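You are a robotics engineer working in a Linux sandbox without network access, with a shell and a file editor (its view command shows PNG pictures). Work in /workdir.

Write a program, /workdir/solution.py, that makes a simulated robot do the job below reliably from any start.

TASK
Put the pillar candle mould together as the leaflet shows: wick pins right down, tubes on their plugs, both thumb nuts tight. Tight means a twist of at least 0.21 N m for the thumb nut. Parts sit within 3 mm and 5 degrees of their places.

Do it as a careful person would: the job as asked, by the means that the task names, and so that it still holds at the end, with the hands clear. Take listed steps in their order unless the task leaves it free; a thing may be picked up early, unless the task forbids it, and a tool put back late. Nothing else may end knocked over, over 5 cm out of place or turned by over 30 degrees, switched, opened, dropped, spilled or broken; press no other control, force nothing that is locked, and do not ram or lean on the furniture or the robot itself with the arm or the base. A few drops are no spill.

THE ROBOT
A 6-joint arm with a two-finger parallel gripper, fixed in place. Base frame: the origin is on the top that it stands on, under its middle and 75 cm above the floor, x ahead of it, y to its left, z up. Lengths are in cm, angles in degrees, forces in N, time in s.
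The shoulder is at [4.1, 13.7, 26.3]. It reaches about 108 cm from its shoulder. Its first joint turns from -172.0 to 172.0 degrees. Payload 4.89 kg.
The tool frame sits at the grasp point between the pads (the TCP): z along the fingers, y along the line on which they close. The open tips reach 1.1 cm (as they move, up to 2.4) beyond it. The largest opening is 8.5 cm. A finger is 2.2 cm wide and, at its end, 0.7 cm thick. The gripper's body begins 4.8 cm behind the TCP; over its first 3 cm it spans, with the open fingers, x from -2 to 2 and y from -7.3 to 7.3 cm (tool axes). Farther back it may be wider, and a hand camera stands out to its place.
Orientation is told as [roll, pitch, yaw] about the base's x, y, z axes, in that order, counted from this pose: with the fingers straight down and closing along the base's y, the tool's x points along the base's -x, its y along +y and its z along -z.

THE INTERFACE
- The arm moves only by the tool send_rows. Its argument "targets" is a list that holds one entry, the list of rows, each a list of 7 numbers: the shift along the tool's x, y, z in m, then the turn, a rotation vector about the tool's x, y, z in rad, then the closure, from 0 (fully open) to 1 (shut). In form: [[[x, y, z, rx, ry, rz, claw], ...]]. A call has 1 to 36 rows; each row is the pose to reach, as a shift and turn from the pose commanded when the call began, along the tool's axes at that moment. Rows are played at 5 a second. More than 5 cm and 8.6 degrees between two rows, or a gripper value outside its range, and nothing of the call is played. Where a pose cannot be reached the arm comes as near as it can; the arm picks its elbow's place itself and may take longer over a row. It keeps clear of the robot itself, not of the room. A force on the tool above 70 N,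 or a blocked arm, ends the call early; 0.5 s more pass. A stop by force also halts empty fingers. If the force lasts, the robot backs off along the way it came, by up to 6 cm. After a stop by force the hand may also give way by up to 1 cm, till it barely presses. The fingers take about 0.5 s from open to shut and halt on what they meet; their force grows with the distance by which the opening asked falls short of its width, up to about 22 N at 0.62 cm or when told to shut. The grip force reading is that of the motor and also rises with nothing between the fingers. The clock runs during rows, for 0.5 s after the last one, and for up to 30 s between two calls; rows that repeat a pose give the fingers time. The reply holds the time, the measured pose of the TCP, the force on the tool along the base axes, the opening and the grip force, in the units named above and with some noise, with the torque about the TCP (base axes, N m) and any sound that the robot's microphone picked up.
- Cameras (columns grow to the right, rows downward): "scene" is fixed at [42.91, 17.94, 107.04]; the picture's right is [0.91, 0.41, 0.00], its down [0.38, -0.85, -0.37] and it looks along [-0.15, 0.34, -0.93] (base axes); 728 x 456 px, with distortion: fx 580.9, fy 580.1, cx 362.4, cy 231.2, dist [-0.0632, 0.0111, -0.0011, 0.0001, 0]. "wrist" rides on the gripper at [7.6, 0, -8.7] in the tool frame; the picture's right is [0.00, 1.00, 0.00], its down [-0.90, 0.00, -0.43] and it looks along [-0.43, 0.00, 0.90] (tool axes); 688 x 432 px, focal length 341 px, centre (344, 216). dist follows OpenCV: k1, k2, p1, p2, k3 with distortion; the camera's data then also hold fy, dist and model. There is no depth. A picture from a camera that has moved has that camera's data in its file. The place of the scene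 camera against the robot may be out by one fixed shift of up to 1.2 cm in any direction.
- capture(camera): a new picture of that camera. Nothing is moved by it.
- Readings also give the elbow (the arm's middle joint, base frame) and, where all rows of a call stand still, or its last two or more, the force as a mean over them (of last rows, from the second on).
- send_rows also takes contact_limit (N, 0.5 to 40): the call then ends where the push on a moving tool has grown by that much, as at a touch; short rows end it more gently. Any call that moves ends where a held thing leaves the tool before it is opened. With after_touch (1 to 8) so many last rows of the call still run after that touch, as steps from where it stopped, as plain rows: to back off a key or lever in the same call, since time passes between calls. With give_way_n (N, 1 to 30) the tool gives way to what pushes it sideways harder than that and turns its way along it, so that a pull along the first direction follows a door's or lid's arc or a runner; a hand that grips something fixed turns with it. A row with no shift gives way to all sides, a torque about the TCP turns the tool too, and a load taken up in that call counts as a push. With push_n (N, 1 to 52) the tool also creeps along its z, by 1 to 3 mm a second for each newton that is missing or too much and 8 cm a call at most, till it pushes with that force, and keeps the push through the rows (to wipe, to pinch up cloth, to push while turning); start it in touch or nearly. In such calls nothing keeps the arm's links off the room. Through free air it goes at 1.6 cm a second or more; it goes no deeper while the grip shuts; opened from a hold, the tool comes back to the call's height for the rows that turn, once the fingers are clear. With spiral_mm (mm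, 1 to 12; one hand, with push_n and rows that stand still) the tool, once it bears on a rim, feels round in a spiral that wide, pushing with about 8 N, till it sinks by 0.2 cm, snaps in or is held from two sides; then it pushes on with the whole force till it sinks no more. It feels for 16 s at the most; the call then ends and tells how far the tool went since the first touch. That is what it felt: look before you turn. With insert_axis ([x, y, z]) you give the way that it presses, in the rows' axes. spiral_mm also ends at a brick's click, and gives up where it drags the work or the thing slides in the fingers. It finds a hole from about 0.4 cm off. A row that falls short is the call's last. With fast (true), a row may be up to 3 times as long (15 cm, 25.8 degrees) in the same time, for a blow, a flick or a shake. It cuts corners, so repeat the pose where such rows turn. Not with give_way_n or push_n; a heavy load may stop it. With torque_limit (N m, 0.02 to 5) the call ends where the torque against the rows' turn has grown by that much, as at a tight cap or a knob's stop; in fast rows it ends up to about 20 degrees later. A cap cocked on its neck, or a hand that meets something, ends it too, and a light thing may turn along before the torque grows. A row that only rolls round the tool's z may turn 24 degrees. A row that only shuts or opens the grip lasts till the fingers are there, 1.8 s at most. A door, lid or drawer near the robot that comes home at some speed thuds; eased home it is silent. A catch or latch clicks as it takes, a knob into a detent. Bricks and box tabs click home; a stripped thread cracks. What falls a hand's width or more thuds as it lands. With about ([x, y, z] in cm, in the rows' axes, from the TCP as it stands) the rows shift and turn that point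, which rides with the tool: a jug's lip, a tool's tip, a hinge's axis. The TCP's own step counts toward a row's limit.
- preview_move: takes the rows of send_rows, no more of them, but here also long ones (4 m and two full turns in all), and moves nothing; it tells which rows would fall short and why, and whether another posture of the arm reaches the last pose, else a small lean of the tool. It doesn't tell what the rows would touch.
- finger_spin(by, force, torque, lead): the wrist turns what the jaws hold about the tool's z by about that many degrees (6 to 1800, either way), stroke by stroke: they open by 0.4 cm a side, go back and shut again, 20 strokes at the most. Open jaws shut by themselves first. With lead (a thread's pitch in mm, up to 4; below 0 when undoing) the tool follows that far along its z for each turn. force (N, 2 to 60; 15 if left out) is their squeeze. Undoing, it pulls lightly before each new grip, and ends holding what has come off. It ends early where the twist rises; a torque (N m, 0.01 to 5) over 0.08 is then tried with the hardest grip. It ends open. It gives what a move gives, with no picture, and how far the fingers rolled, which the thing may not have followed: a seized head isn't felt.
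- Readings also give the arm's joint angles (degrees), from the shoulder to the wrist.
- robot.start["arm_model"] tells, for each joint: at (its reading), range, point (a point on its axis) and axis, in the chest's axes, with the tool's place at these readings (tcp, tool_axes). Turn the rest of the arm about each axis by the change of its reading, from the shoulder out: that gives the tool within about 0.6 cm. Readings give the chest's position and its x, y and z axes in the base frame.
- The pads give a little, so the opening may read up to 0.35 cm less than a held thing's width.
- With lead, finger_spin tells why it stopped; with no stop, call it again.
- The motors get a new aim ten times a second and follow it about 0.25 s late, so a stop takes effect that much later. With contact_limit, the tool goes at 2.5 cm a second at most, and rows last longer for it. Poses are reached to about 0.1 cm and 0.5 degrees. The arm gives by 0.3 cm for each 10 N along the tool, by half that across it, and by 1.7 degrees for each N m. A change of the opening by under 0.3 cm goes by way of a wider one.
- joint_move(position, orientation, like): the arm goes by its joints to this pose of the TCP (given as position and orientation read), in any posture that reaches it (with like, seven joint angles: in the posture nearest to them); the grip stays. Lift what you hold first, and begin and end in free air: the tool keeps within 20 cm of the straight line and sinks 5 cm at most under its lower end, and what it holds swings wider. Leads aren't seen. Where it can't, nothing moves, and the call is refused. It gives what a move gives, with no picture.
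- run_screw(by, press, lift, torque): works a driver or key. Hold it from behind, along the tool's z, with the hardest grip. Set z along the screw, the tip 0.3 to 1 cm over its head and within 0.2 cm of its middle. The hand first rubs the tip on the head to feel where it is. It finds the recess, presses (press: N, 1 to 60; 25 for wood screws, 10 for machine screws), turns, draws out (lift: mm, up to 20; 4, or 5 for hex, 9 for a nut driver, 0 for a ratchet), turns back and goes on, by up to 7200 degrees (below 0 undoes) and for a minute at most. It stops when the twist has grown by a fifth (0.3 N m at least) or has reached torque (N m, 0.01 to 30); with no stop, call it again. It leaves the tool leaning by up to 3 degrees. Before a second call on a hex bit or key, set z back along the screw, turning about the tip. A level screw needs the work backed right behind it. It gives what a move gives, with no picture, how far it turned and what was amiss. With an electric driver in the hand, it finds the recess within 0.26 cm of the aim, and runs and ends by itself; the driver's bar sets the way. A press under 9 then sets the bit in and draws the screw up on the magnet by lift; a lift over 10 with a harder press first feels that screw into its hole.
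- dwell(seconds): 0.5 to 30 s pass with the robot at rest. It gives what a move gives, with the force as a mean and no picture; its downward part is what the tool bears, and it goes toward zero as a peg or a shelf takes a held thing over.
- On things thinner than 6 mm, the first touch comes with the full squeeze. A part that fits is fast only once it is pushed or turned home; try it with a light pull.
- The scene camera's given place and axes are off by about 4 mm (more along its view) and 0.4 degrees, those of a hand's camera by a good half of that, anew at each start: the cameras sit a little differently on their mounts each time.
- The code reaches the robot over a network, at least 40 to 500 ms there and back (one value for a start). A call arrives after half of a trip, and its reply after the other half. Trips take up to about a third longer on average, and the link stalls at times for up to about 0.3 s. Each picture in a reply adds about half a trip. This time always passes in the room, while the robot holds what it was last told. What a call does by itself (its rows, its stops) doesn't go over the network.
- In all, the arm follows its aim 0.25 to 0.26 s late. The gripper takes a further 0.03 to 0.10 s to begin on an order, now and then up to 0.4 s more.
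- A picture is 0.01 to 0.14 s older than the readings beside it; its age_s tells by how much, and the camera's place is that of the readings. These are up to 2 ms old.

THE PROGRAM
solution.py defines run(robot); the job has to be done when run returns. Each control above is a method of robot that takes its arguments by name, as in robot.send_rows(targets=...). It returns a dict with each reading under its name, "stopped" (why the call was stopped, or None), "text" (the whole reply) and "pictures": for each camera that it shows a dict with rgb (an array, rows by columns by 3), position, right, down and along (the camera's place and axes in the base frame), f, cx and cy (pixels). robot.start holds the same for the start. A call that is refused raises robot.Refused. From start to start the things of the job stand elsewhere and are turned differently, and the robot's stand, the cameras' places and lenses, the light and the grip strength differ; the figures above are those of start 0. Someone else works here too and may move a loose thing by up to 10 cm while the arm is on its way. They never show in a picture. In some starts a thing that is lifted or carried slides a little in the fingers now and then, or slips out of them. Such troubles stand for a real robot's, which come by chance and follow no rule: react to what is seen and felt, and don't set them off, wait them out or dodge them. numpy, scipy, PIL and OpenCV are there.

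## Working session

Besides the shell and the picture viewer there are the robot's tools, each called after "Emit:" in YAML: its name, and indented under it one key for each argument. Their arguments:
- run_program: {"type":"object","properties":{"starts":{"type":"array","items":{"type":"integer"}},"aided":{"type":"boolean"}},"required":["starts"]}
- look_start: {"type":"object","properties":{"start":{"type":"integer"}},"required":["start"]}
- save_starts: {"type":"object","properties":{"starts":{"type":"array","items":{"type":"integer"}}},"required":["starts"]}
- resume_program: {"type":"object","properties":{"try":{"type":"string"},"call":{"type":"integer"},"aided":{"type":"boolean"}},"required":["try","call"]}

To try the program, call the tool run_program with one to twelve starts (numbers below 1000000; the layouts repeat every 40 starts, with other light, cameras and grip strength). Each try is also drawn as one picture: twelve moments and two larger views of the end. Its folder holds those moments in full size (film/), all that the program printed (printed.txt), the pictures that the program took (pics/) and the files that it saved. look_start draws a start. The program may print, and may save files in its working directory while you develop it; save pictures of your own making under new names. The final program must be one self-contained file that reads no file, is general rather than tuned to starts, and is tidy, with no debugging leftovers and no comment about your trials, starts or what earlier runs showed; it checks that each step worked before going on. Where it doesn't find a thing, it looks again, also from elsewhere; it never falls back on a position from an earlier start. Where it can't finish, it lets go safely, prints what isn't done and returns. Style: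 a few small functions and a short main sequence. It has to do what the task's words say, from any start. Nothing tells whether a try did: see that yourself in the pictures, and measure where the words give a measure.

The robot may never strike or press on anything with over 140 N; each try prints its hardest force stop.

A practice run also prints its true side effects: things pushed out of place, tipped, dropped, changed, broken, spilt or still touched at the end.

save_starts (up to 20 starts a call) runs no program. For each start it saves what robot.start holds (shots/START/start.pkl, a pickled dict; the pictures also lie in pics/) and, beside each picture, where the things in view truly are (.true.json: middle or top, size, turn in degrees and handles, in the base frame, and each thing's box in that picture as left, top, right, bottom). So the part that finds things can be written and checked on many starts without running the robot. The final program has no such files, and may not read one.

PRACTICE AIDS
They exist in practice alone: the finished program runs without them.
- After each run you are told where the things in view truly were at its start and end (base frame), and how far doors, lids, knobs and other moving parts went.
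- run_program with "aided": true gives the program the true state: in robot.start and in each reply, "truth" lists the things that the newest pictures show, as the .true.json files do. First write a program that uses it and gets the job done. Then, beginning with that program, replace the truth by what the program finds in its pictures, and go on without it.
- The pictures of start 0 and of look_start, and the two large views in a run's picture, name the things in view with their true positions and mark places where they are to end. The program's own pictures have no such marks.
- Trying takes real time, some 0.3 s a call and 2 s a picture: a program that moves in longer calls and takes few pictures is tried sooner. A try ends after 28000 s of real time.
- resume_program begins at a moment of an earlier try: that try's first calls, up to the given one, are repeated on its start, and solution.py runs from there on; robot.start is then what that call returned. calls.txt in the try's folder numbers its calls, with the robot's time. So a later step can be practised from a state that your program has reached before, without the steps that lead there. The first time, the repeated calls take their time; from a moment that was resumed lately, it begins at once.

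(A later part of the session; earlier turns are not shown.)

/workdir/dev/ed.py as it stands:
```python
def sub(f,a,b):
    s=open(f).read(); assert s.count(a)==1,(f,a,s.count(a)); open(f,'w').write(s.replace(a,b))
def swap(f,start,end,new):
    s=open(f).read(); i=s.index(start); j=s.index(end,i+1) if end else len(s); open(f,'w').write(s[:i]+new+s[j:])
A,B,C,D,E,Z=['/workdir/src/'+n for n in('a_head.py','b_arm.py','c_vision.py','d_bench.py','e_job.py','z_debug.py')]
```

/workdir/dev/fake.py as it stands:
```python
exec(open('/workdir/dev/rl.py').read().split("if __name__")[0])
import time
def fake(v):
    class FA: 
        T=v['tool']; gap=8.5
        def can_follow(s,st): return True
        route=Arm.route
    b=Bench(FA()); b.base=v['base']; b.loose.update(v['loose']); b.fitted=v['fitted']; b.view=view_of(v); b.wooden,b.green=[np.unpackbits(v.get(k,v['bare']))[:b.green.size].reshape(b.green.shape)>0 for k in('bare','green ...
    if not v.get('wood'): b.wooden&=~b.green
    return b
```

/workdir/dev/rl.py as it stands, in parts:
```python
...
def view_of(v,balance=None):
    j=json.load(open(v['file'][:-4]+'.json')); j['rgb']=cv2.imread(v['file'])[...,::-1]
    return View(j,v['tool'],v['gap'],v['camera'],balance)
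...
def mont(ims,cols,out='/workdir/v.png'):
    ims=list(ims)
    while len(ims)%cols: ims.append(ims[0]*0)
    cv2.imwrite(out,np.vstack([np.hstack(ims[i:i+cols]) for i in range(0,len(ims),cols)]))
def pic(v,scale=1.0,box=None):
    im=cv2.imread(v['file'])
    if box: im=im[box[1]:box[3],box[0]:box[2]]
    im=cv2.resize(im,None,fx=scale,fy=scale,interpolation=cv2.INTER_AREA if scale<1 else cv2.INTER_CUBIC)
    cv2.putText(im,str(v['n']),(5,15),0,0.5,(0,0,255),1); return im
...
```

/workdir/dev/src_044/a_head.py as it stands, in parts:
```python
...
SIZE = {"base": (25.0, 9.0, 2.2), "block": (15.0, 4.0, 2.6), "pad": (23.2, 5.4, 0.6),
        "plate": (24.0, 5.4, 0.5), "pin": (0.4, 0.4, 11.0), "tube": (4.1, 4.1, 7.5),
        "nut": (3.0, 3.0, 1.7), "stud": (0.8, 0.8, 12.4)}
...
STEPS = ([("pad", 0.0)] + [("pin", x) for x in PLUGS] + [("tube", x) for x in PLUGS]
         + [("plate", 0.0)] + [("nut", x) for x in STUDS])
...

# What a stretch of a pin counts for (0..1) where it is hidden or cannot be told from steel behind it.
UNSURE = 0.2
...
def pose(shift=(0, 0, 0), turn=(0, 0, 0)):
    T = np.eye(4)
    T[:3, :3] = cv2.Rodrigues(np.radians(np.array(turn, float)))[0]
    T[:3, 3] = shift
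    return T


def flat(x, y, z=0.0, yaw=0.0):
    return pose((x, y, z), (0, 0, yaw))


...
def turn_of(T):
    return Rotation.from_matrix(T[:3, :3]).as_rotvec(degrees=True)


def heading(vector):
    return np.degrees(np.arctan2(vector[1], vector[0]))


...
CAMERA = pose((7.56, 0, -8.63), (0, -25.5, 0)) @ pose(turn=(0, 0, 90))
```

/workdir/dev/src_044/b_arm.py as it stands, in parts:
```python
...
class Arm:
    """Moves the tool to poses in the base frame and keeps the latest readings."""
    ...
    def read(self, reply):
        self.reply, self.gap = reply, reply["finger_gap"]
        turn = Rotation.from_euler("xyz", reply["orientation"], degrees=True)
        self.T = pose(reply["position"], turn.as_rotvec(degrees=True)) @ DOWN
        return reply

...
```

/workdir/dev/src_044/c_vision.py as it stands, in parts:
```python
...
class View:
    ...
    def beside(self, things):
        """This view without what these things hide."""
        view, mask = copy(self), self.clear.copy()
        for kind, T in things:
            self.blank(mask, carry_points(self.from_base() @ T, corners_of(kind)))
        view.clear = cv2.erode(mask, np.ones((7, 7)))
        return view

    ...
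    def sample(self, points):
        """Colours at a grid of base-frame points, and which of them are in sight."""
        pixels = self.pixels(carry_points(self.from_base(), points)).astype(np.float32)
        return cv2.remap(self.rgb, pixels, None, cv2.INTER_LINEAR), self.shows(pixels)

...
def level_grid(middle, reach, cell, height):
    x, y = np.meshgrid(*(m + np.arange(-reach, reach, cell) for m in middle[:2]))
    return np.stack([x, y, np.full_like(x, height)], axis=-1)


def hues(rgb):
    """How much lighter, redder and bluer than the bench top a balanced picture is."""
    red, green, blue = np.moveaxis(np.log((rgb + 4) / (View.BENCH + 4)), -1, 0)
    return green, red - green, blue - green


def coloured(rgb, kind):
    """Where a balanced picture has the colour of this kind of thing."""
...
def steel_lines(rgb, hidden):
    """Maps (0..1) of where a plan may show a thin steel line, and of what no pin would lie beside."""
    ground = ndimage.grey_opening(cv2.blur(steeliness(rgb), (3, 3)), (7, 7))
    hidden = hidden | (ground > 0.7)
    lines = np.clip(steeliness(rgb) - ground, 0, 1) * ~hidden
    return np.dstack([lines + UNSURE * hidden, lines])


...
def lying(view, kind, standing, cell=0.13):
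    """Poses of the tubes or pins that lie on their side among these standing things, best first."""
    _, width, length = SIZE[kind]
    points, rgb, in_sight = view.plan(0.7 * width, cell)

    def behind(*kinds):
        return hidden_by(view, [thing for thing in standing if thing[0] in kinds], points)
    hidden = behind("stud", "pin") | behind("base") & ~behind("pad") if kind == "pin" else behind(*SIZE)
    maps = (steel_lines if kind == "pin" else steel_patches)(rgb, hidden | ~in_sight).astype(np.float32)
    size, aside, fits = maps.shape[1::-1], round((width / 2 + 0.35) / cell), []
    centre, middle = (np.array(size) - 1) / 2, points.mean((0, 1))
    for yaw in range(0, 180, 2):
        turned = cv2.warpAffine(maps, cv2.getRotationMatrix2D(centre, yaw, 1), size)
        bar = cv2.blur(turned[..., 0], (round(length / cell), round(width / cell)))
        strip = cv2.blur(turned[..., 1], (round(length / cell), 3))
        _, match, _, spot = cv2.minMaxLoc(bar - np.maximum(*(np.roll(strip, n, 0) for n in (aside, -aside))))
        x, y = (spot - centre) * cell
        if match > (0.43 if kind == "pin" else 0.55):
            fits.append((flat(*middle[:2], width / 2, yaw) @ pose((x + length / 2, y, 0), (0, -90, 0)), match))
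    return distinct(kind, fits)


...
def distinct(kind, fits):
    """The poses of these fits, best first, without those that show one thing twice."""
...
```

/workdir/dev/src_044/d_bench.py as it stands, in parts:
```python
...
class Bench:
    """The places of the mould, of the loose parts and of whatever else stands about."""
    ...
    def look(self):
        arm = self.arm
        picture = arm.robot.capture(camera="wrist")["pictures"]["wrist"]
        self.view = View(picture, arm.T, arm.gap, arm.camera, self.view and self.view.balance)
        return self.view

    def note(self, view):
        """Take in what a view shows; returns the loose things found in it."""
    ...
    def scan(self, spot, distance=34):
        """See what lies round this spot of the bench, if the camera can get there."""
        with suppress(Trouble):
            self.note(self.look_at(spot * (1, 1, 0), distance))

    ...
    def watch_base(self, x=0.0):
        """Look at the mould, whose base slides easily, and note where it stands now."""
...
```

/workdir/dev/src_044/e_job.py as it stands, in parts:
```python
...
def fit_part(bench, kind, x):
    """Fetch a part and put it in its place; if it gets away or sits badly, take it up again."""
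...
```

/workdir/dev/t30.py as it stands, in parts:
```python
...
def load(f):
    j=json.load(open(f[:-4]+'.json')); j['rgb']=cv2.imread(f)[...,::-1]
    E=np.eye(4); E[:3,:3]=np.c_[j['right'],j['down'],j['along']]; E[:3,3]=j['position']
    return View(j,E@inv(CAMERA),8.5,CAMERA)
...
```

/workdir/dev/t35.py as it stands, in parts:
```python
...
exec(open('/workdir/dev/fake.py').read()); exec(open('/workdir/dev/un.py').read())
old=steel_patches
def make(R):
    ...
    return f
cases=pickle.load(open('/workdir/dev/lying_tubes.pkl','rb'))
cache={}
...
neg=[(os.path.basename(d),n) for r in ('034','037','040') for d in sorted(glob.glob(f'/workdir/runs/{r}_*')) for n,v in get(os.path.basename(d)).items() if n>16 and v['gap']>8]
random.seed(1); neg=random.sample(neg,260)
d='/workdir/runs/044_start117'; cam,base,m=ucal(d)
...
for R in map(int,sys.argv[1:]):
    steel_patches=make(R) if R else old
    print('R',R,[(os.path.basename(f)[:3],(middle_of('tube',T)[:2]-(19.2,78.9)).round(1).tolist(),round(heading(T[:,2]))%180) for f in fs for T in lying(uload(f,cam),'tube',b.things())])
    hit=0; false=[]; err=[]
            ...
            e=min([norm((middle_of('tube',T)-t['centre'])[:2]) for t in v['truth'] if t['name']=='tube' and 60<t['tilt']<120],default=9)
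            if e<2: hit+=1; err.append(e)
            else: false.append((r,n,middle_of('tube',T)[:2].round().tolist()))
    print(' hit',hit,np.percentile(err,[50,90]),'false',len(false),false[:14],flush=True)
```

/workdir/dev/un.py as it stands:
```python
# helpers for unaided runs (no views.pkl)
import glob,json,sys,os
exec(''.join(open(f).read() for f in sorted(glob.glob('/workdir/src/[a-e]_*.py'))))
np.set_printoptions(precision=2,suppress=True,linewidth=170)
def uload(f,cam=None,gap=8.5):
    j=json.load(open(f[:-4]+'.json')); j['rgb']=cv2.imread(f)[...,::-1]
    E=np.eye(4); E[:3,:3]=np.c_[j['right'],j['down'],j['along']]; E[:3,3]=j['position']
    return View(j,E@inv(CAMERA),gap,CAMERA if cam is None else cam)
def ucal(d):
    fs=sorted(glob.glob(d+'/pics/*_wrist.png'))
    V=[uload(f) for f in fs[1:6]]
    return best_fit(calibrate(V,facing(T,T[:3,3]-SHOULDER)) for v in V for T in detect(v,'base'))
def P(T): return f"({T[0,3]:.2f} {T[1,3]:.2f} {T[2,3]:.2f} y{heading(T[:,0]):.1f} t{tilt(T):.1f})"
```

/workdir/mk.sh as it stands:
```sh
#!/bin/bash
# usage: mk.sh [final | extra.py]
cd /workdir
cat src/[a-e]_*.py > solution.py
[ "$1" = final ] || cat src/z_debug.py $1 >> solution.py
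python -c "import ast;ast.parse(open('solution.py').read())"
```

```bash
cd /workdir && python - <<'E'
s=open('dev/t35.py').read()
a=s.index('old=steel_patches'); b=s.index('cases=pickle')
s=s[:a]+'''
src=open('/workdir/src/c_vision.py').read(); src=src[src.index('def lying'):src.index('def pin_contrast')]
def steel_patches(rgb, hidden):
    light, red, blue = hues(smooth := cv2.blur(rgb, (3, 3)))
    patches = np.clip(red / 0.14, 0, 1) * ((red < 0.33) & (blue > -0.075) & (light > -1.0) & ~hidden)
    return np.dstack([patches, np.where(hidden, UNSURE, np.maximum(patches, ~coloured(smooth, "bench")))])
'''+s[b:]
s=s.replace("    steel_patches=make(R) if R else old\n","""    exec(src.replace('(rgb, hidden | ~in_sight)','(rgb * in_sight[..., None], hidden)').replace('return distinct(kind, fits)','global MM; MM={id(T):m for T,m in fits}; return distinct(kind, fits)').replace('0.55',str(R/100)))\n""")
s=s.replace("round(heading(T[:,2]))%180)","round(heading(T[:,2]))%180,round(MM[id(T)],2))").replace(".round().tolist()))",".round().tolist(),round(MM[id(T)],2)))").replace("hit+=1; err.append(e)","hit+=1; err.append(e); v['by']=='find_again' and print('   close',r,n,round(e,2),round(MM[id(T)],2))")
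open('dev/t36.py','w').write(s)
E
(python dev/t36.py 55 > /tmp/a.txt 2>&1 &  python dev/t36.py 40 > /tmp/b.txt 2>&1; wait); cat /tmp/a.txt /tmp/b.txt
```

```text
R 55 [('256', [19.8, 34.2], 158, 0.6), ('266', [19.8, 37.3], 148, 0.64)]
   close 017_start20 160 0.8 0.8
   close 017_start20 181 0.61 0.62
   close 018_start11 274 0.4 0.65
   close 022_start22 9 0.28 0.84
   close 022_start22 62 0.38 0.7
   close 029_start22 211 0.18 0.84
   close 029_start22 226 0.02 0.84
   close 033_start7 191 0.4 0.69
   close 040_start57 210 0.24 0.83
 hit 59 [0.46 0.93] false 9 [('017_start0', 177, [32.0, 68.0], 0.55), ('034_start46', 23, [45.0, -36.0], 0.61), ('034_start46', 76, [10.0, -107.0], 0.68), ('037_start44', 107, [-14.0, -89.0], 0.63), ('040_start67', 103, [-14.0, -100.0], 0.75), ('034_start46', 49, [51.0, -109.0], 0.85), ('037_start54', 197, [-8.0, 56.0], 0.6), ('037_start49', 156, [-13.0, -58.0], 0.56), ('037_start54', 49, [67.0, 85.0], 0.7)]
R 40 [('250', [0.5, 2.6], 74, 0.45), ('256', [19.8, 34.2], 158, 0.6), ('256', [16.8, 35.9], 168, 0.49), ('256', [11.1, 38.4], 10, 0.47), ('266', [19.8, 37.3], 148, 0.64), ('266', [7.7, 35.4], 172, 0.43), ('266', [23.0, 35.7], 142, 0.43), ('279', [1.0, 4.2], 72, 0.43), ('298', [0.8, 4.1], 78, 0.46), ('301', [-0.1, 0.1], 84, 0.5), ('301', [-3.2, 19.0], 102, 0.43), ('317', [-0.1, 0.0], 84, 0.51)]
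   close 017_start20 160 0.8 0.8
   close 017_start20 181 0.61 0.62
   close 018_start11 274 0.4 0.65
   close 022_start22 9 0.28 0.84
   close 022_start22 62 0.38 0.7
   close 029_start22 211 0.18 0.84
   close 029_start22 226 0.02 0.84
   close 033_start7 191 0.4 0.69
   close 040_start57 210 0.24 0.83
 hit 59 [0.46 0.93] false 25 [('017_start0', 177, [32.0, 68.0], 0.55), ('017_start0', 183, [-1.0, 13.0], 0.44), ('017_start20', 178, [66.0, -26.0], 0.41), ('018_start11', 304, [11.0, -66.0], 0.41), ('018_start11', 319, [11.0, -66.0], 0.41), ('034_start46', 23, [45.0, -36.0], 0.61), ('034_start46', 76, [10.0, -107.0], 0.68), ('034_start46', 76, [51.0, -107.0], 0.48), ('034_start40', 214, [18.0, 80.0], 0.4), ('037_start44', 107, [-14.0, -89.0], 0.63), ('040_start67', 103, [-14.0, -100.0], 0.75), ('034_start46', 49, [51.0, -109.0], 0.85), ('034_start46', 49, [68.0, -100.0], 0.5), ('034_start46', 49, [47.0, -109.0], 0.41)]
```

```bash
cd /workdir && python - <<'E'
exec(open('/workdir/dev/fake.py').read()); exec(open('/workdir/dev/un.py').read())
d='/workdir/runs/044_start117'; cam,base,m=ucal(d)
L=[(uload(f'{d}/pics/256_wrist.png',cam),(39,113)),(uload(f'{d}/pics/266_wrist.png',cam),(39,116))]
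L+=[(view_of(load(r)[n]),c) for r,n,c in [('017_start0', 177, [32.0, 68.0]), ('034_start46', 23, [45.0, -36.0]), ('034_start46', 76, [10.0, -107.0]), ('037_start44', 107, [-14.0, -89.0]), ('040_start67', 103, [-14.0, -100.0]), ('034_start46', 49, [51.0, -109.0]), ('037_start54', 197, [-8.0, 56.0]), ('037_start49', 156, [-13.0, -58.0]), ('037_start54', 49, [67.0, 85.0]),('018_start11', 304, [11.0, -66.0])]]
ims=[]
for v,c in L:
    rgb,ins=v.sample(level_grid(np.array(c),16,0.13,2.87))
    ims+=[np.clip(rgb,0,255).astype('uint8')[...,::-1],np.dstack([coloured(cv2.blur(rgb,(3,3)),'bench')*200]*3).astype('uint8')]
mont(ims,6)
E
```

```text
(no output)
```

View /workdir/v.png

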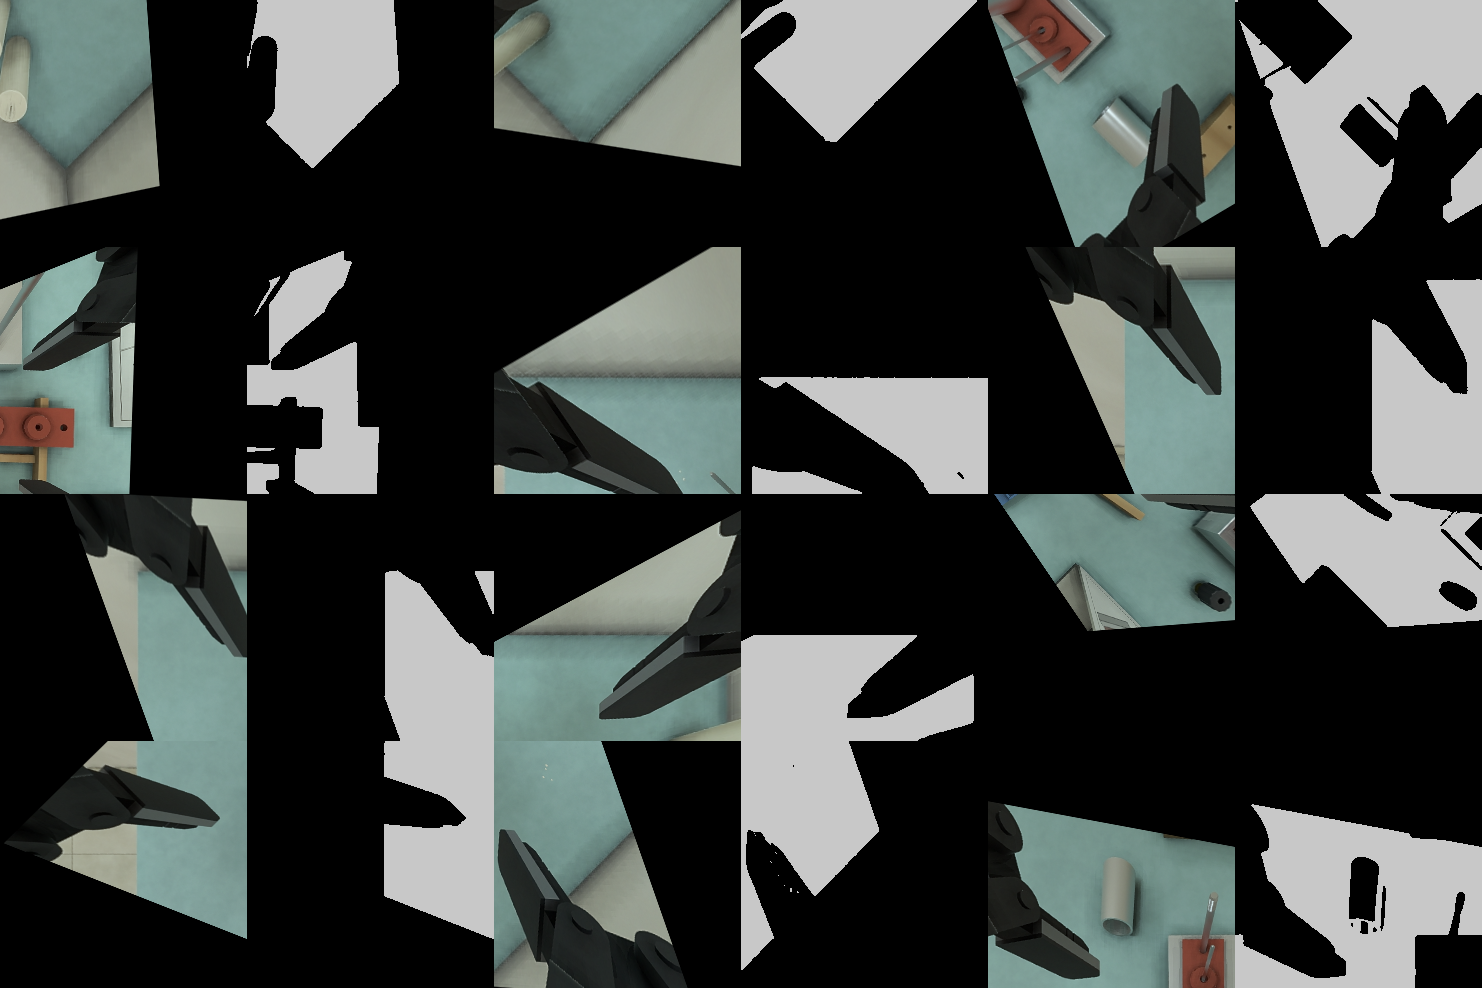

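```bash
cd /workdir && python - <<'E'
exec(open('/workdir/dev/ed.py').read())
s=open(C).read()
a=s.index('def steel_patches'); b=s.index('def lying')
s=s[:a]+'''def steel_patches(rgb, hidden):
    """Maps (0..1) of the steel-grey patches in a plan, and of what no tube would lie beside."""
    light, red, blue = hues(smooth := cv2.blur(rgb, (3, 3)))
    patches = np.clip(red / 0.14, 0, 1) * ((red < 0.33) & (blue > -0.075) & (light > -1.0) & ~hidden)
    return np.dstack([patches, np.where(hidden, UNSURE, np.maximum(patches, ~coloured(smooth, "bench")))])


'''+s[b:]
open(C,'w').write(s)
sub(C,'''    hidden = behind("stud", "pin") | behind("base") & ~behind("pad") if kind == "pin" else behind(*SIZE)
    maps = (steel_lines if kind == "pin" else steel_patches)(rgb, hidden | ~in_sight).astype(np.float32)
''','''    maps = np.float32(steel_lines(rgb, behind("stud", "pin") | behind("base") & ~behind("pad") | ~in_sight)
                      if kind == "pin" else steel_patches(rgb * in_sight[..., None], behind(*SIZE)))
''')
sub(C,"cv2.getRotationMatrix2D(centre, yaw, 1), size)","cv2.getRotationMatrix2D(centre, yaw, 1), size, borderValue=(0, 1))")
sub(C,'match > (0.43 if kind == "pin" else 0.55)','match > 0.43')
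sub(A,"# What a stretch of a pin counts for (0..1) where it is hidden or cannot be told from steel behind it.","# What a spot of a picture counts for (0..1) where it is hidden or cannot be told from steel behind it.")
s=open('dev/t36.py').read()
a=s.index('def steel_patches'); b=s.index('cases=pickle'); s=s[:a]+s[b:]
s=s.replace("random.sample(neg,260)","random.sample(neg,600)").replace('false[:14]','false[:30]')
open('dev/t36.py','w').write(s)
E
sed -n 1,8p dev/t36.py; (python dev/t36.py 43 > /tmp/a.txt 2>&1 &  python dev/t25.py > /tmp/b.txt 2>&1; wait); cat /tmp/a.txt; tail -15 /tmp/b.txt | cut -c1-400
```

```text
import sys,random
exec(open('/workdir/dev/fake.py').read()); exec(open('/workdir/dev/un.py').read())

src=open('/workdir/src/c_vision.py').read(); src=src[src.index('def lying'):src.index('def pin_contrast')]
cases=pickle.load(open('/workdir/dev/lying_tubes.pkl','rb'))
cache={}
def get(r):
    if r not in cache: cache[r]=load(r)
R 43 [('250', [0.5, 2.6], 74, 0.45), ('256', [19.8, 34.2], 158, 0.6), ('279', [1.0, 4.2], 72, 0.43), ('298', [0.8, 4.1], 78, 0.46), ('301', [-0.1, 0.1], 84, 0.5), ('301', [-3.2, 19.0], 102, 0.43), ('317', [-0.1, 0.0], 84, 0.51)]
   close 017_start20 160 0.8 0.8
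   close 017_start20 181 0.61 0.62
   close 018_start11 274 0.4 0.65
   close 022_start22 9 0.28 0.84
   close 022_start22 62 0.38 0.7
   close 029_start22 211 0.18 0.84
   close 029_start22 226 0.02 0.84
   close 033_start7 191 0.4 0.69
   close 040_start57 210 0.24 0.83
   close 040_start57 210 0.24 0.83
 hit 60 [0.45 0.93] false 19 [('017_start0', 177, [32.0, 68.0], 0.55), ('037_start44', 107, [-14.0, -89.0], 0.52), ('040_start67', 103, [-14.0, -100.0], 0.75), ('034_start46', 49, [50.0, -108.0], 0.58), ('037_start42', 78, [58.0, -99.0], 0.47), ('037_start49', 51, [4.0, -102.0], 0.63), ('040_start55', 102, [-14.0, -94.0], 0.8), ('040_start55', 102, [3.0, -108.0], 0.47), ('034_start40', 101, [75.0, 56.0], 0.85), ('037_start51', 83, [10.0, -102.0], 0.52), ('040_start69', 132, [-13.0, -68.0], 0.53), ('037_start52', 79, [42.0, 112.0], 0.66), ('034_start43', 55, [10.0, -102.0], 0.48), ('034_start76', 105, [-9.0, -100.0], 0.68), ('037_start54', 49, [67.0, 85.0], 0.7), ('037_start54', 49, [53.0, 99.0], 0.45), ('037_start51', 110, [18.0, -102.0], 0.51), ('037_start42', 49, [53.0, -98.0], 0.53), ('034_start61', 240, [52.0, 100.0], 0.73)]
420 Counter({('TP', np.False_): 135, ('TP', np.True_): 127, ('FN', np.True_): 6})
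FN [('37s52', 144, 3.6, 30), ('37s52', 153, 3.6, 38), ('37s52', 168, 3.6, 49), ('37s52', 180, 3.6, 49), ('37s52', 183, 3.6, 51), ('37s52', 189, 3.6, 40)]
FP []
TP [(0.44, '28s20', 205), (0.44, '37s52', 171), (0.46, '26s7', 154), (0.46, '28s7', 171), (0.46, '37s52', 130), (0.47, '26s7', 151), (0.47, '26s7', 157), (0.47, '37s52', 162), (0.47, '37s52', 198), (0.48, '26s7', 130), (0.49, '37s52', 99), (0.49, '37s52', 174), (0.49, '37s52', 216), (0.5, '28s7', 168), (0.5, '34s7', 93), (0.51, '37s52', 93), (0.51, '37s52', 102), (0.54, '34s61', 240), (0.56, '34s7
off []
```

```bash
cd /workdir && python - <<'E'
exec(open('/workdir/dev/ed.py').read())
sub(C,'''cv2.minMaxLoc(bar - np.maximum(*(np.roll(strip, n, 0) for n in (aside, -aside))))
        x, y = (spot - centre) * cell
''','''cv2.minMaxLoc(bar[aside:-aside] - np.maximum(strip[:-2 * aside], strip[2 * aside:]))
        x, y = (spot - centre + (0, aside)) * cell
''')
E
(python dev/t36.py 43 > /tmp/a.txt 2>&1 &  python dev/t25.py > /tmp/b.txt 2>&1; wait); grep -v close /tmp/a.txt; head -3 /tmp/b.txt | cut -c1-400; grep -n "capture" runs/044_start117/calls.txt | tail -32 | head -8; cat dev/state.py
```

```text
R 43 [('250', [0.5, 2.6], 74, 0.45), ('279', [1.0, 4.2], 72, 0.43), ('298', [0.8, 4.1], 78, 0.46), ('301', [-0.1, 0.1], 84, 0.5), ('301', [-3.2, 19.0], 102, 0.43), ('317', [-0.1, 0.0], 84, 0.51)]
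 hit 60 [0.45 0.93] false 1 [('017_start0', 177, [32.0, 68.0], 0.55)]
420 Counter({('TP', np.False_): 135, ('TP', np.True_): 127, ('FN', np.True_): 6})
FN [('37s52', 144, 3.6, 30), ('37s52', 153, 3.6, 38), ('37s52', 168, 3.6, 49), ('37s52', 180, 3.6, 49), ('37s52', 183, 3.6, 51), ('37s52', 189, 3.6, 40)]
FP []
179:179 437.4 s capture
186:186 450.0 s capture
189:189 456.6 s capture
199:199 481.0 s capture
202:202 486.4 s capture
205:205 494.4 s capture
208:208 500.7 s capture
211:211 507.1 s capture
# state.py RUN CALL 'code' [RUN CALL 'code' ...] -> dev/x_state.py : resume with the bench state of the last view at or before CALL
import sys,pickle,base64,zlib,re
out='def _dev(robot):\n    import base64,zlib\n    bench = Bench(Arm(robot)); arm = bench.arm\n'
for run,call,code in zip(*[iter(sys.argv[1:])]*3):
    V=[v for v in pickle.load(open(f'/workdir/runs/{run}/views.pkl','rb')) if v['n']<=int(call)][-1]
    S={k:V.get(k) for k in('camera','base','loose','fitted','bare','green','held','taken','mislaid','wood')}
    line=[l for l in open(f'/workdir/runs/{run}/log.txt') if re.match(r'  #(\d+) \S+ [\d.]+ \[',l) and int(l.split()[0][1:])<=int(call)][-1]
    pos=re.search(r'\[.*?\]',line).group(0)
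    out+=f'''    if norm(np.subtract(robot.start['position'], {pos})) < 0.15:
        S = pickle.loads(zlib.decompress(base64.b64decode({base64.b64encode(zlib.compress(pickle.dumps(S)))!r})))
        arm.camera, bench.base, bench.fitted, bench.mislaid = S['camera'], S['base'], S['fitted'], S['mislaid'] or set()
        bench.loose.update(S['loose']); bench.wooden, bench.green = [np.unpackbits(S[k])[:bench.green.size].reshape(bench.green.shape) > 0 for k in ('bare','green')]; bench.wooden &= ~bench.green | bool(S['wood'])
        arm.claw = 1.0 if robot.start['finger_force'] > 8 else max(0.0, claw_for(arm.gap))
        if robot.start['finger_force'] > 8: arm.held, arm.taken_from = S['held'], S['taken']
        bench.look()
'''+''.join('        '+l+'\n' for l in code.split('\n'))+'        return\n'
open('/workdir/dev/x_state.py','w').write(out+'    _log("!! no state")\n')
```

```bash
cd /workdir && cat > dev/x_117.py <<'E'
def _dev(robot):
    bench = Bench(Arm(robot)); arm = bench.arm
    arm.camera = CAM
    bench.base = flat(19.0, 51.2, 0, 45); bench.fitted = list(STEPS[:6]); bench.mislaid = {'tube'}
    bench.note(bench.look())
    for spot in bench.SEARCH_SPOTS[:3]: bench.scan((bench.base @ flat(*spot))[:3, 3], 40)
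    bench.watch_base()
    fit_part(bench, *STEPS[6])
E
python - <<'E'
exec(open('/workdir/dev/un.py').read())
cam,base,m=ucal('/workdir/runs/044_start117')
print((inv(CAMERA)@cam)[:3,3],P(base))
j=json.load(open('/workdir/runs/044_start117/pics/000_wrist.json')); print(j)
E
sed -n 196,204p runs/044_start117/calls.txt; ls runs/044_start117/pics/*.png | tail -30 | head -3; grep -c capture runs/044_start117/calls.txt; ls runs/044_start117/pics/*wrist.png | wc -l
```

```text
[-0.17  0.02 -0.18] (18.95 51.13 -0.00 y45.0 t0.0)
{'position': [33.97, 13.69, 38.6], 'right': [0.0002, 1.0, 0.0014], 'down': [0.903, -0.0007, 0.4297], 'along': [0.4297, 0.0011, -0.903], 'f': 340.7, 'cx': 344.0, 'cy': 216.0, 'age_s': 0.136}
196 476.2 s send_rows
197 477.0 s preview_move
198 480.4 s send_rows
199 481.0 s capture
200 482.0 s preview_move
201 485.8 s send_rows
202 486.4 s capture
203 488.3 s preview_move
204 493.8 s send_rows
runs/044_start117/pics/229_wrist.png
runs/044_start117/pics/240_wrist.png
runs/044_start117/pics/243_wrist.png
65
66
```

Emit:
save_starts:
  starts: [117]

```text
shots/117: start.pkl, pics/000_scene.true.json, pics/000_wrist.true.json
```

```bash
cd /workdir && python - <<'E'
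import pickle
exec(open('/workdir/dev/un.py').read())
cam,base,m=ucal('/workdir/runs/044_start117')
S=pickle.load(open('/workdir/shots/117/start.pkl','rb'))
class R: start=S
T=Arm(R).T; j=S['pictures']['wrist']
E=np.eye(4); E[:3,:3]=np.c_[j['right'],j['down'],j['along']]; E[:3,3]=j['position']
true=inv(T)@E@inv(CAMERA)@cam; print(true)
s=open('dev/x_117.py').read().replace('= CAM\n',f'= pose({true[:3,3].round(4).tolist()}, {turn_of(true).round(4).tolist()})\n'); open('dev/x_117.py','w').write(s)
E
./mk.sh dev/x_117.py
```

```text
[[ 0.   -0.9  -0.43  7.58]
 [ 1.   -0.    0.01 -0.28]
 [-0.01 -0.43  0.9  -8.8 ]
 [ 0.    0.    0.    1.  ]]
```

Emit:
resume_program:
  try: "044_start117"
  call: 199
  aided: true

```text
start 117: the program ran to its end; ended at 817 s after 158 calls; force stops 0; side effects: none; picture: runs/046_start117/film.png
truly, at the start (base frame, cm): red sealing pad middle [1.3, 35.7, 1.9], turned 152.0 degrees; blue pouring plate middle [-18.6, 30.5, 1.3], turned 131.0 degrees; wick pin middle [53.4, 71.4, 6.1], turned 66.0 degrees; mould tube middle [43.0, 49.6, 3.8], turned 102.0 degrees; wick pin middle [48.8, 73.5, 6.1], turned 66.0 degrees; mould tube middle [37.2, 61.9, 3.8], turned -156.0 degrees; wick pin middle [44.2, 75.5, 6.1], turned 66.0 degrees; mould tube middle [31.5, 81.9, 3.8], turned 7.0 degrees; thumb nut middle [10.8, 58.6, 0.9], turned 69.0 degrees; thumb nut middle [27.4, 70.5, 0.9], turned -133.0 degrees
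truly, at the end (base frame, cm): red sealing pad middle [18.9, 51.2, 2.9], turned -135.0 degrees; blue pouring plate middle [-18.6, 30.5, 1.3], turned 131.0 degrees; wick pin middle [23.5, 55.7, 6.1], turned 90.0 degrees; mould tube middle [14.5, 46.9, 6.6], turned 119.0 degrees; wick pin middle [19.2, 51.1, 6.1], turned 59.0 degrees; mould tube middle [23.4, 55.6, 6.6], turned 135.0 degrees; wick pin middle [14.5, 46.6, 6.1], turned 120.0 degrees; mould tube middle [19.0, 51.3, 6.6], turned 14.0 degrees; thumb nut middle [10.8, 58.6, 0.9], turned 69.0 degrees; thumb nut middle [26.6, 70.9, 0.9], turned -132.0 degrees; mould base middle [19.0, 51.2, 6.2], turned 45.0 degrees; leaflet middle [-4.2, 69.8, 13.3], turned 51.0 degrees; plate rest middle [-0.8, 31.7, 0.6], turned 63.0 degrees; pin block middle [48.6, 73.5, 1.3], turned 66.0 degrees
Trying again: the fingers met something on the way to the tube.
Trying again: the fingers met something on the way to the tube.
Trying again: the fingers met something on the way to the tube.
Trying again: the fingers met something on the way to the tube.
Trying again: the tube is not in the fingers.
!! TROUBLE in pick the fingers met something on the way to the tube
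!! TROUBLE in pick the fingers met something on the way to the tube
!! TROUBLE in pick the fingers met something on the way to the tube
!! TROUBLE in pick the fingers met something on the way to the tube
!! TROUBLE in pick the tube is not in the fingers
```

```bash
cd /workdir && grep -n "grasp\|^[*!]\|feel<pick\|TRUE tube\|shut_on" runs/046_start117/log.txt | cut -c1-210 | head -60; python - <<'E'
__name__='x'
exec(open('/workdir/dev/rl.py').read())
V=load('046_start117'); L=[v for v in V.values() if v['by'] in('find_again','see_in_hand')]
mont([pic(v,0.55) for v in L[:12]],4)
E
```

```text
5:    TRUE tube [14.5, 46.9, 6.6] y 120.0 t 0 [2.8, 10.3]
7:    TRUE tube [19.2, 78.9, 2.0] y 171.0 t 90 [-0.4, 4.4]
9:    TRUE tube [18.9, 51.3, 6.6] y 14.0 t 0 [2.8, 10.3]
41:   grasp tube (19.50 82.72 2.05 y84.0 t90.0) held [-5.5   0.   -0.44][ 0. 90.  0.] room 9.8 clear 1.42 wrist 9.3
43:    TRUE tube [19.2, 79.0, 2.0] y 171.0 t 90 [-0.4, 4.5]
44:  #22 feel<pick<fetch 528.5 [19.34, 80.76, 6.91] [0.0, 0.2, 84.1] F [0.3, 0.3, 0.6] Tq [0.0, 0.0, -0.02] gap 5.31 stopped in row 3: TOUCH
45:    TRUE tube [19.1, 79.0, 2.0] y 171.0 t 90 [-0.5, 4.5]
46:!! TROUBLE in pick the fingers met something on the way to the tube
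61:   grasp tube (19.40 82.74 2.05 y84.0 t90.0) held [-5.5   0.   -0.44][ 0. 90.  0.] room 9.8 clear 1.42 wrist 9.2
63:  #35 feel<pick<fetch 555.4 [19.28, 80.76, 6.59] [0.2, 0.2, 83.9] F [-0.7, 0.5, -0.4] Tq [0.03, 0.0, -0.01] gap 5.35 stopped in row 4: TOUCH
64:!! TROUBLE in pick the fingers met something on the way to the tube
79:   grasp tube (19.43 82.70 2.05 y84.0 t90.0) held [-5.5   0.   -0.44][ 0. 90.  0.] room 9.8 clear 1.42 wrist 9.2
81:  #48 feel<pick<fetch 582.9 [19.21, 80.77, 6.19] [0.0, 0.0, 83.8] F [-1.1, -0.1, 0.2] Tq [0.0, -0.02, -0.05] gap 5.33 stopped in row 5: TOUCH
82:!! TROUBLE in pick the fingers met something on the way to the tube
97:   grasp tube (19.36 82.76 2.05 y84.0 t90.0) held [-5.5   0.   -0.44][ 0. 90.  0.] room 9.8 clear 1.42 wrist 9.2
99:  #61 feel<pick<fetch 611.0 [19.16, 80.71, 5.5] [-0.2, 0.0, 83.9] F [-0.2, -0.1, -0.3] Tq [-0.01, 0.04, 0.0] gap 5.29 stopped in row 6: TOUCH
100:!! TROUBLE in pick the fingers met something on the way to the tube
115:   grasp tube (19.56 82.68 2.05 y82.0 t90.0) held [-5.5   0.   -0.44][ 0. 90.  0.] room 9.8 clear 1.42 wrist 9.6
117:  #74 feel<pick<fetch 639.3 [19.33, 80.73, 4.63] [0.1, -0.1, 81.7] F [0.1, 0.3, 0.2] Tq [-0.02, 0.01, 0.01] gap 5.33 stopped in row 8: TOUCH
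119:  #76 shut_on<pick<fetch 643.1 [19.26, 80.9, 6.35] [0.0, -0.3, 82.2] F [-3.5, -3.1, 24.3] Tq [-0.14, 0.08, 0.01] gap 0.0 mF[-1.04, -1.48, 10.73]
120:    TRUE tube [19.1, 79.1, 2.0] y 172.0 t 90 [-0.5, 4.5]
121:!! TROUBLE in pick the tube is not in the fingers
145:   grasp tube (19.32 82.84 2.05 y82.0 t90.0) held [-5.5   0.   -0.98][ 0. 90.  0.] room 1.3 clear 1.22 wrist 8.8
147:  #96 feel<pick<fetch 686.3 [18.79, 77.46, 3.2] [-15.1, -0.1, -98.2] F [0.3, -0.2, 0.9] Tq [0.0, -0.01, 0.0] gap 5.32
149:  #98 shut_on<pick<fetch 690.1 [18.81, 77.38, 3.0] [-15.2, 0.0, -98.2] F [0.1, 0.8, -0.2] Tq [-0.02, 0.01, -0.01] gap 4.14 mF[0.12, -0.06, 0.22]
150:    TRUE tube [18.8, 79.2, 2.0] y 172.0 t 90 [-0.5, 4.5]
152:    TRUE tube [18.8, 79.2, 4.9] y 173.0 t 90 [2.4, 7.5]
155:* picked tube [-5.47  0.   -0.99][ 0.   89.95  0.  ] #100
159:    TRUE tube [30.9, 41.4, 7.1] y -180.0 t 90 [4.3, 10.0]
161:    TRUE tube [31.0, 41.3, 2.3] y 180.0 t 90 [-0.5, 5.1]
163:    TRUE tube [31.0, 41.3, 2.1] y 180.0 t 90 [-0.8, 4.9]
165:* left 0.09
167:    TRUE tube [30.7, 41.3, 2.1] y 180.0 t 90 [-0.8, 5.0]
173:* laid tube #111
179:   grasp tube (30.57 45.10 2.05 y90.0 t90.0) held [-3.8   0.   -4.41][ 0. 45.  0.] room 5.8 clear 1.38 wrist 5.2
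181:  #117 feel<pick<fetch 730.9 [30.55, 39.34, 2.67] [-0.2, 45.1, -90.0] F [-0.8, 0.4, 0.4] Tq [0.01, -0.01, 0.0] gap 5.25
183:  #119 shut_on<pick<fetch 734.5 [30.56, 39.32, 2.47] [-0.2, 45.1, -90.0] F [0.3, -0.1, -0.9] Tq [-0.01, -0.03, 0.02] gap 4.01 mF[-0.16, -0.17, 0.23]
184:    TRUE tube [30.6, 41.3, 2.0] y 180.0 t 90 [-0.9, 4.9]
186:    TRUE tube [30.6, 41.3, 5.0] y 180.0 t 90 [2.1, 7.9]
189:* picked tube [-3.78  0.   -4.39][ 0.  44.9  0. ] #121
193:    TRUE tube [31.0, 39.8, 9.0] y 134.0 t 3 [5.1, 12.9]
194:* SLID tube [ 0.18 -0.09 -0.09] t3 #124 follow
196:    TRUE tube [31.0, 39.7, 4.1] y 135.0 t 3 [0.2, 8.0]
198:    TRUE tube [31.0, 39.7, 3.8] y 135.0 t 3 [0.0, 7.7]
200:* left -0.02
202:    TRUE tube [31.0, 39.6, 3.8] y 135.0 t 0 [0.0, 7.5]
208:* laid tube #132
210:   grasp tube (30.86 39.54 0.00 y-0.0 t0.0) held [-0.    0.   -5.94][ 0. -0.  0.] room 4.8 clear 4.87 wrist 16.6
215:   grasp tube (30.84 39.55 0.00 y-0.0 t0.0) held [ 0.    0.   -5.94][ 0. -0.  0.] room 4.8 clear 4.87 wrist 16.6
217:  #138 feel<pick<fetch 774.8 [30.9, 39.52, 6.04] [0.1, -0.2, -105.0] F [-0.1, 0.6, -0.6] Tq [-0.03, -0.03, -0.01] gap 5.36
218:  #139 shut_on<pick<fetch 777.1 [30.91, 39.53, 6.07] [0.3, 0.0, -105.0] F [1.0, 1.9, -0.4] Tq [0.02, 0.01, -0.02] gap 4.09 mF[-0.04, 0.08, 0.3]
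219:    TRUE tube [30.9, 39.6, 3.8] y 135.0 t 0 [0.0, 7.5]
221:    TRUE tube [30.8, 39.6, 6.6] y 135.0 t 0 [2.9, 10.4]
224:* picked tube [-0.01 -0.1  -6.  ][ 0.   -0.01 -0.  ] #141
227:    TRUE tube [23.5, 55.5, 20.9] y 135.0 t 0 [17.1, 24.6]
231:    TRUE tube [23.6, 55.5, 7.5] y 135.0 t 0 [3.8, 11.3]
233:    TRUE tube [23.5, 55.6, 7.0] y 135.0 t 0 [3.2, 10.8]
236:* left 0.56
238:    TRUE tube [14.5, 46.9, 6.6] y 119.0 t 0 [2.8, 10.3]
239:    TRUE tube [23.6, 55.5, 7.4] y 135.0 t 0 [3.7, 11.2]
```

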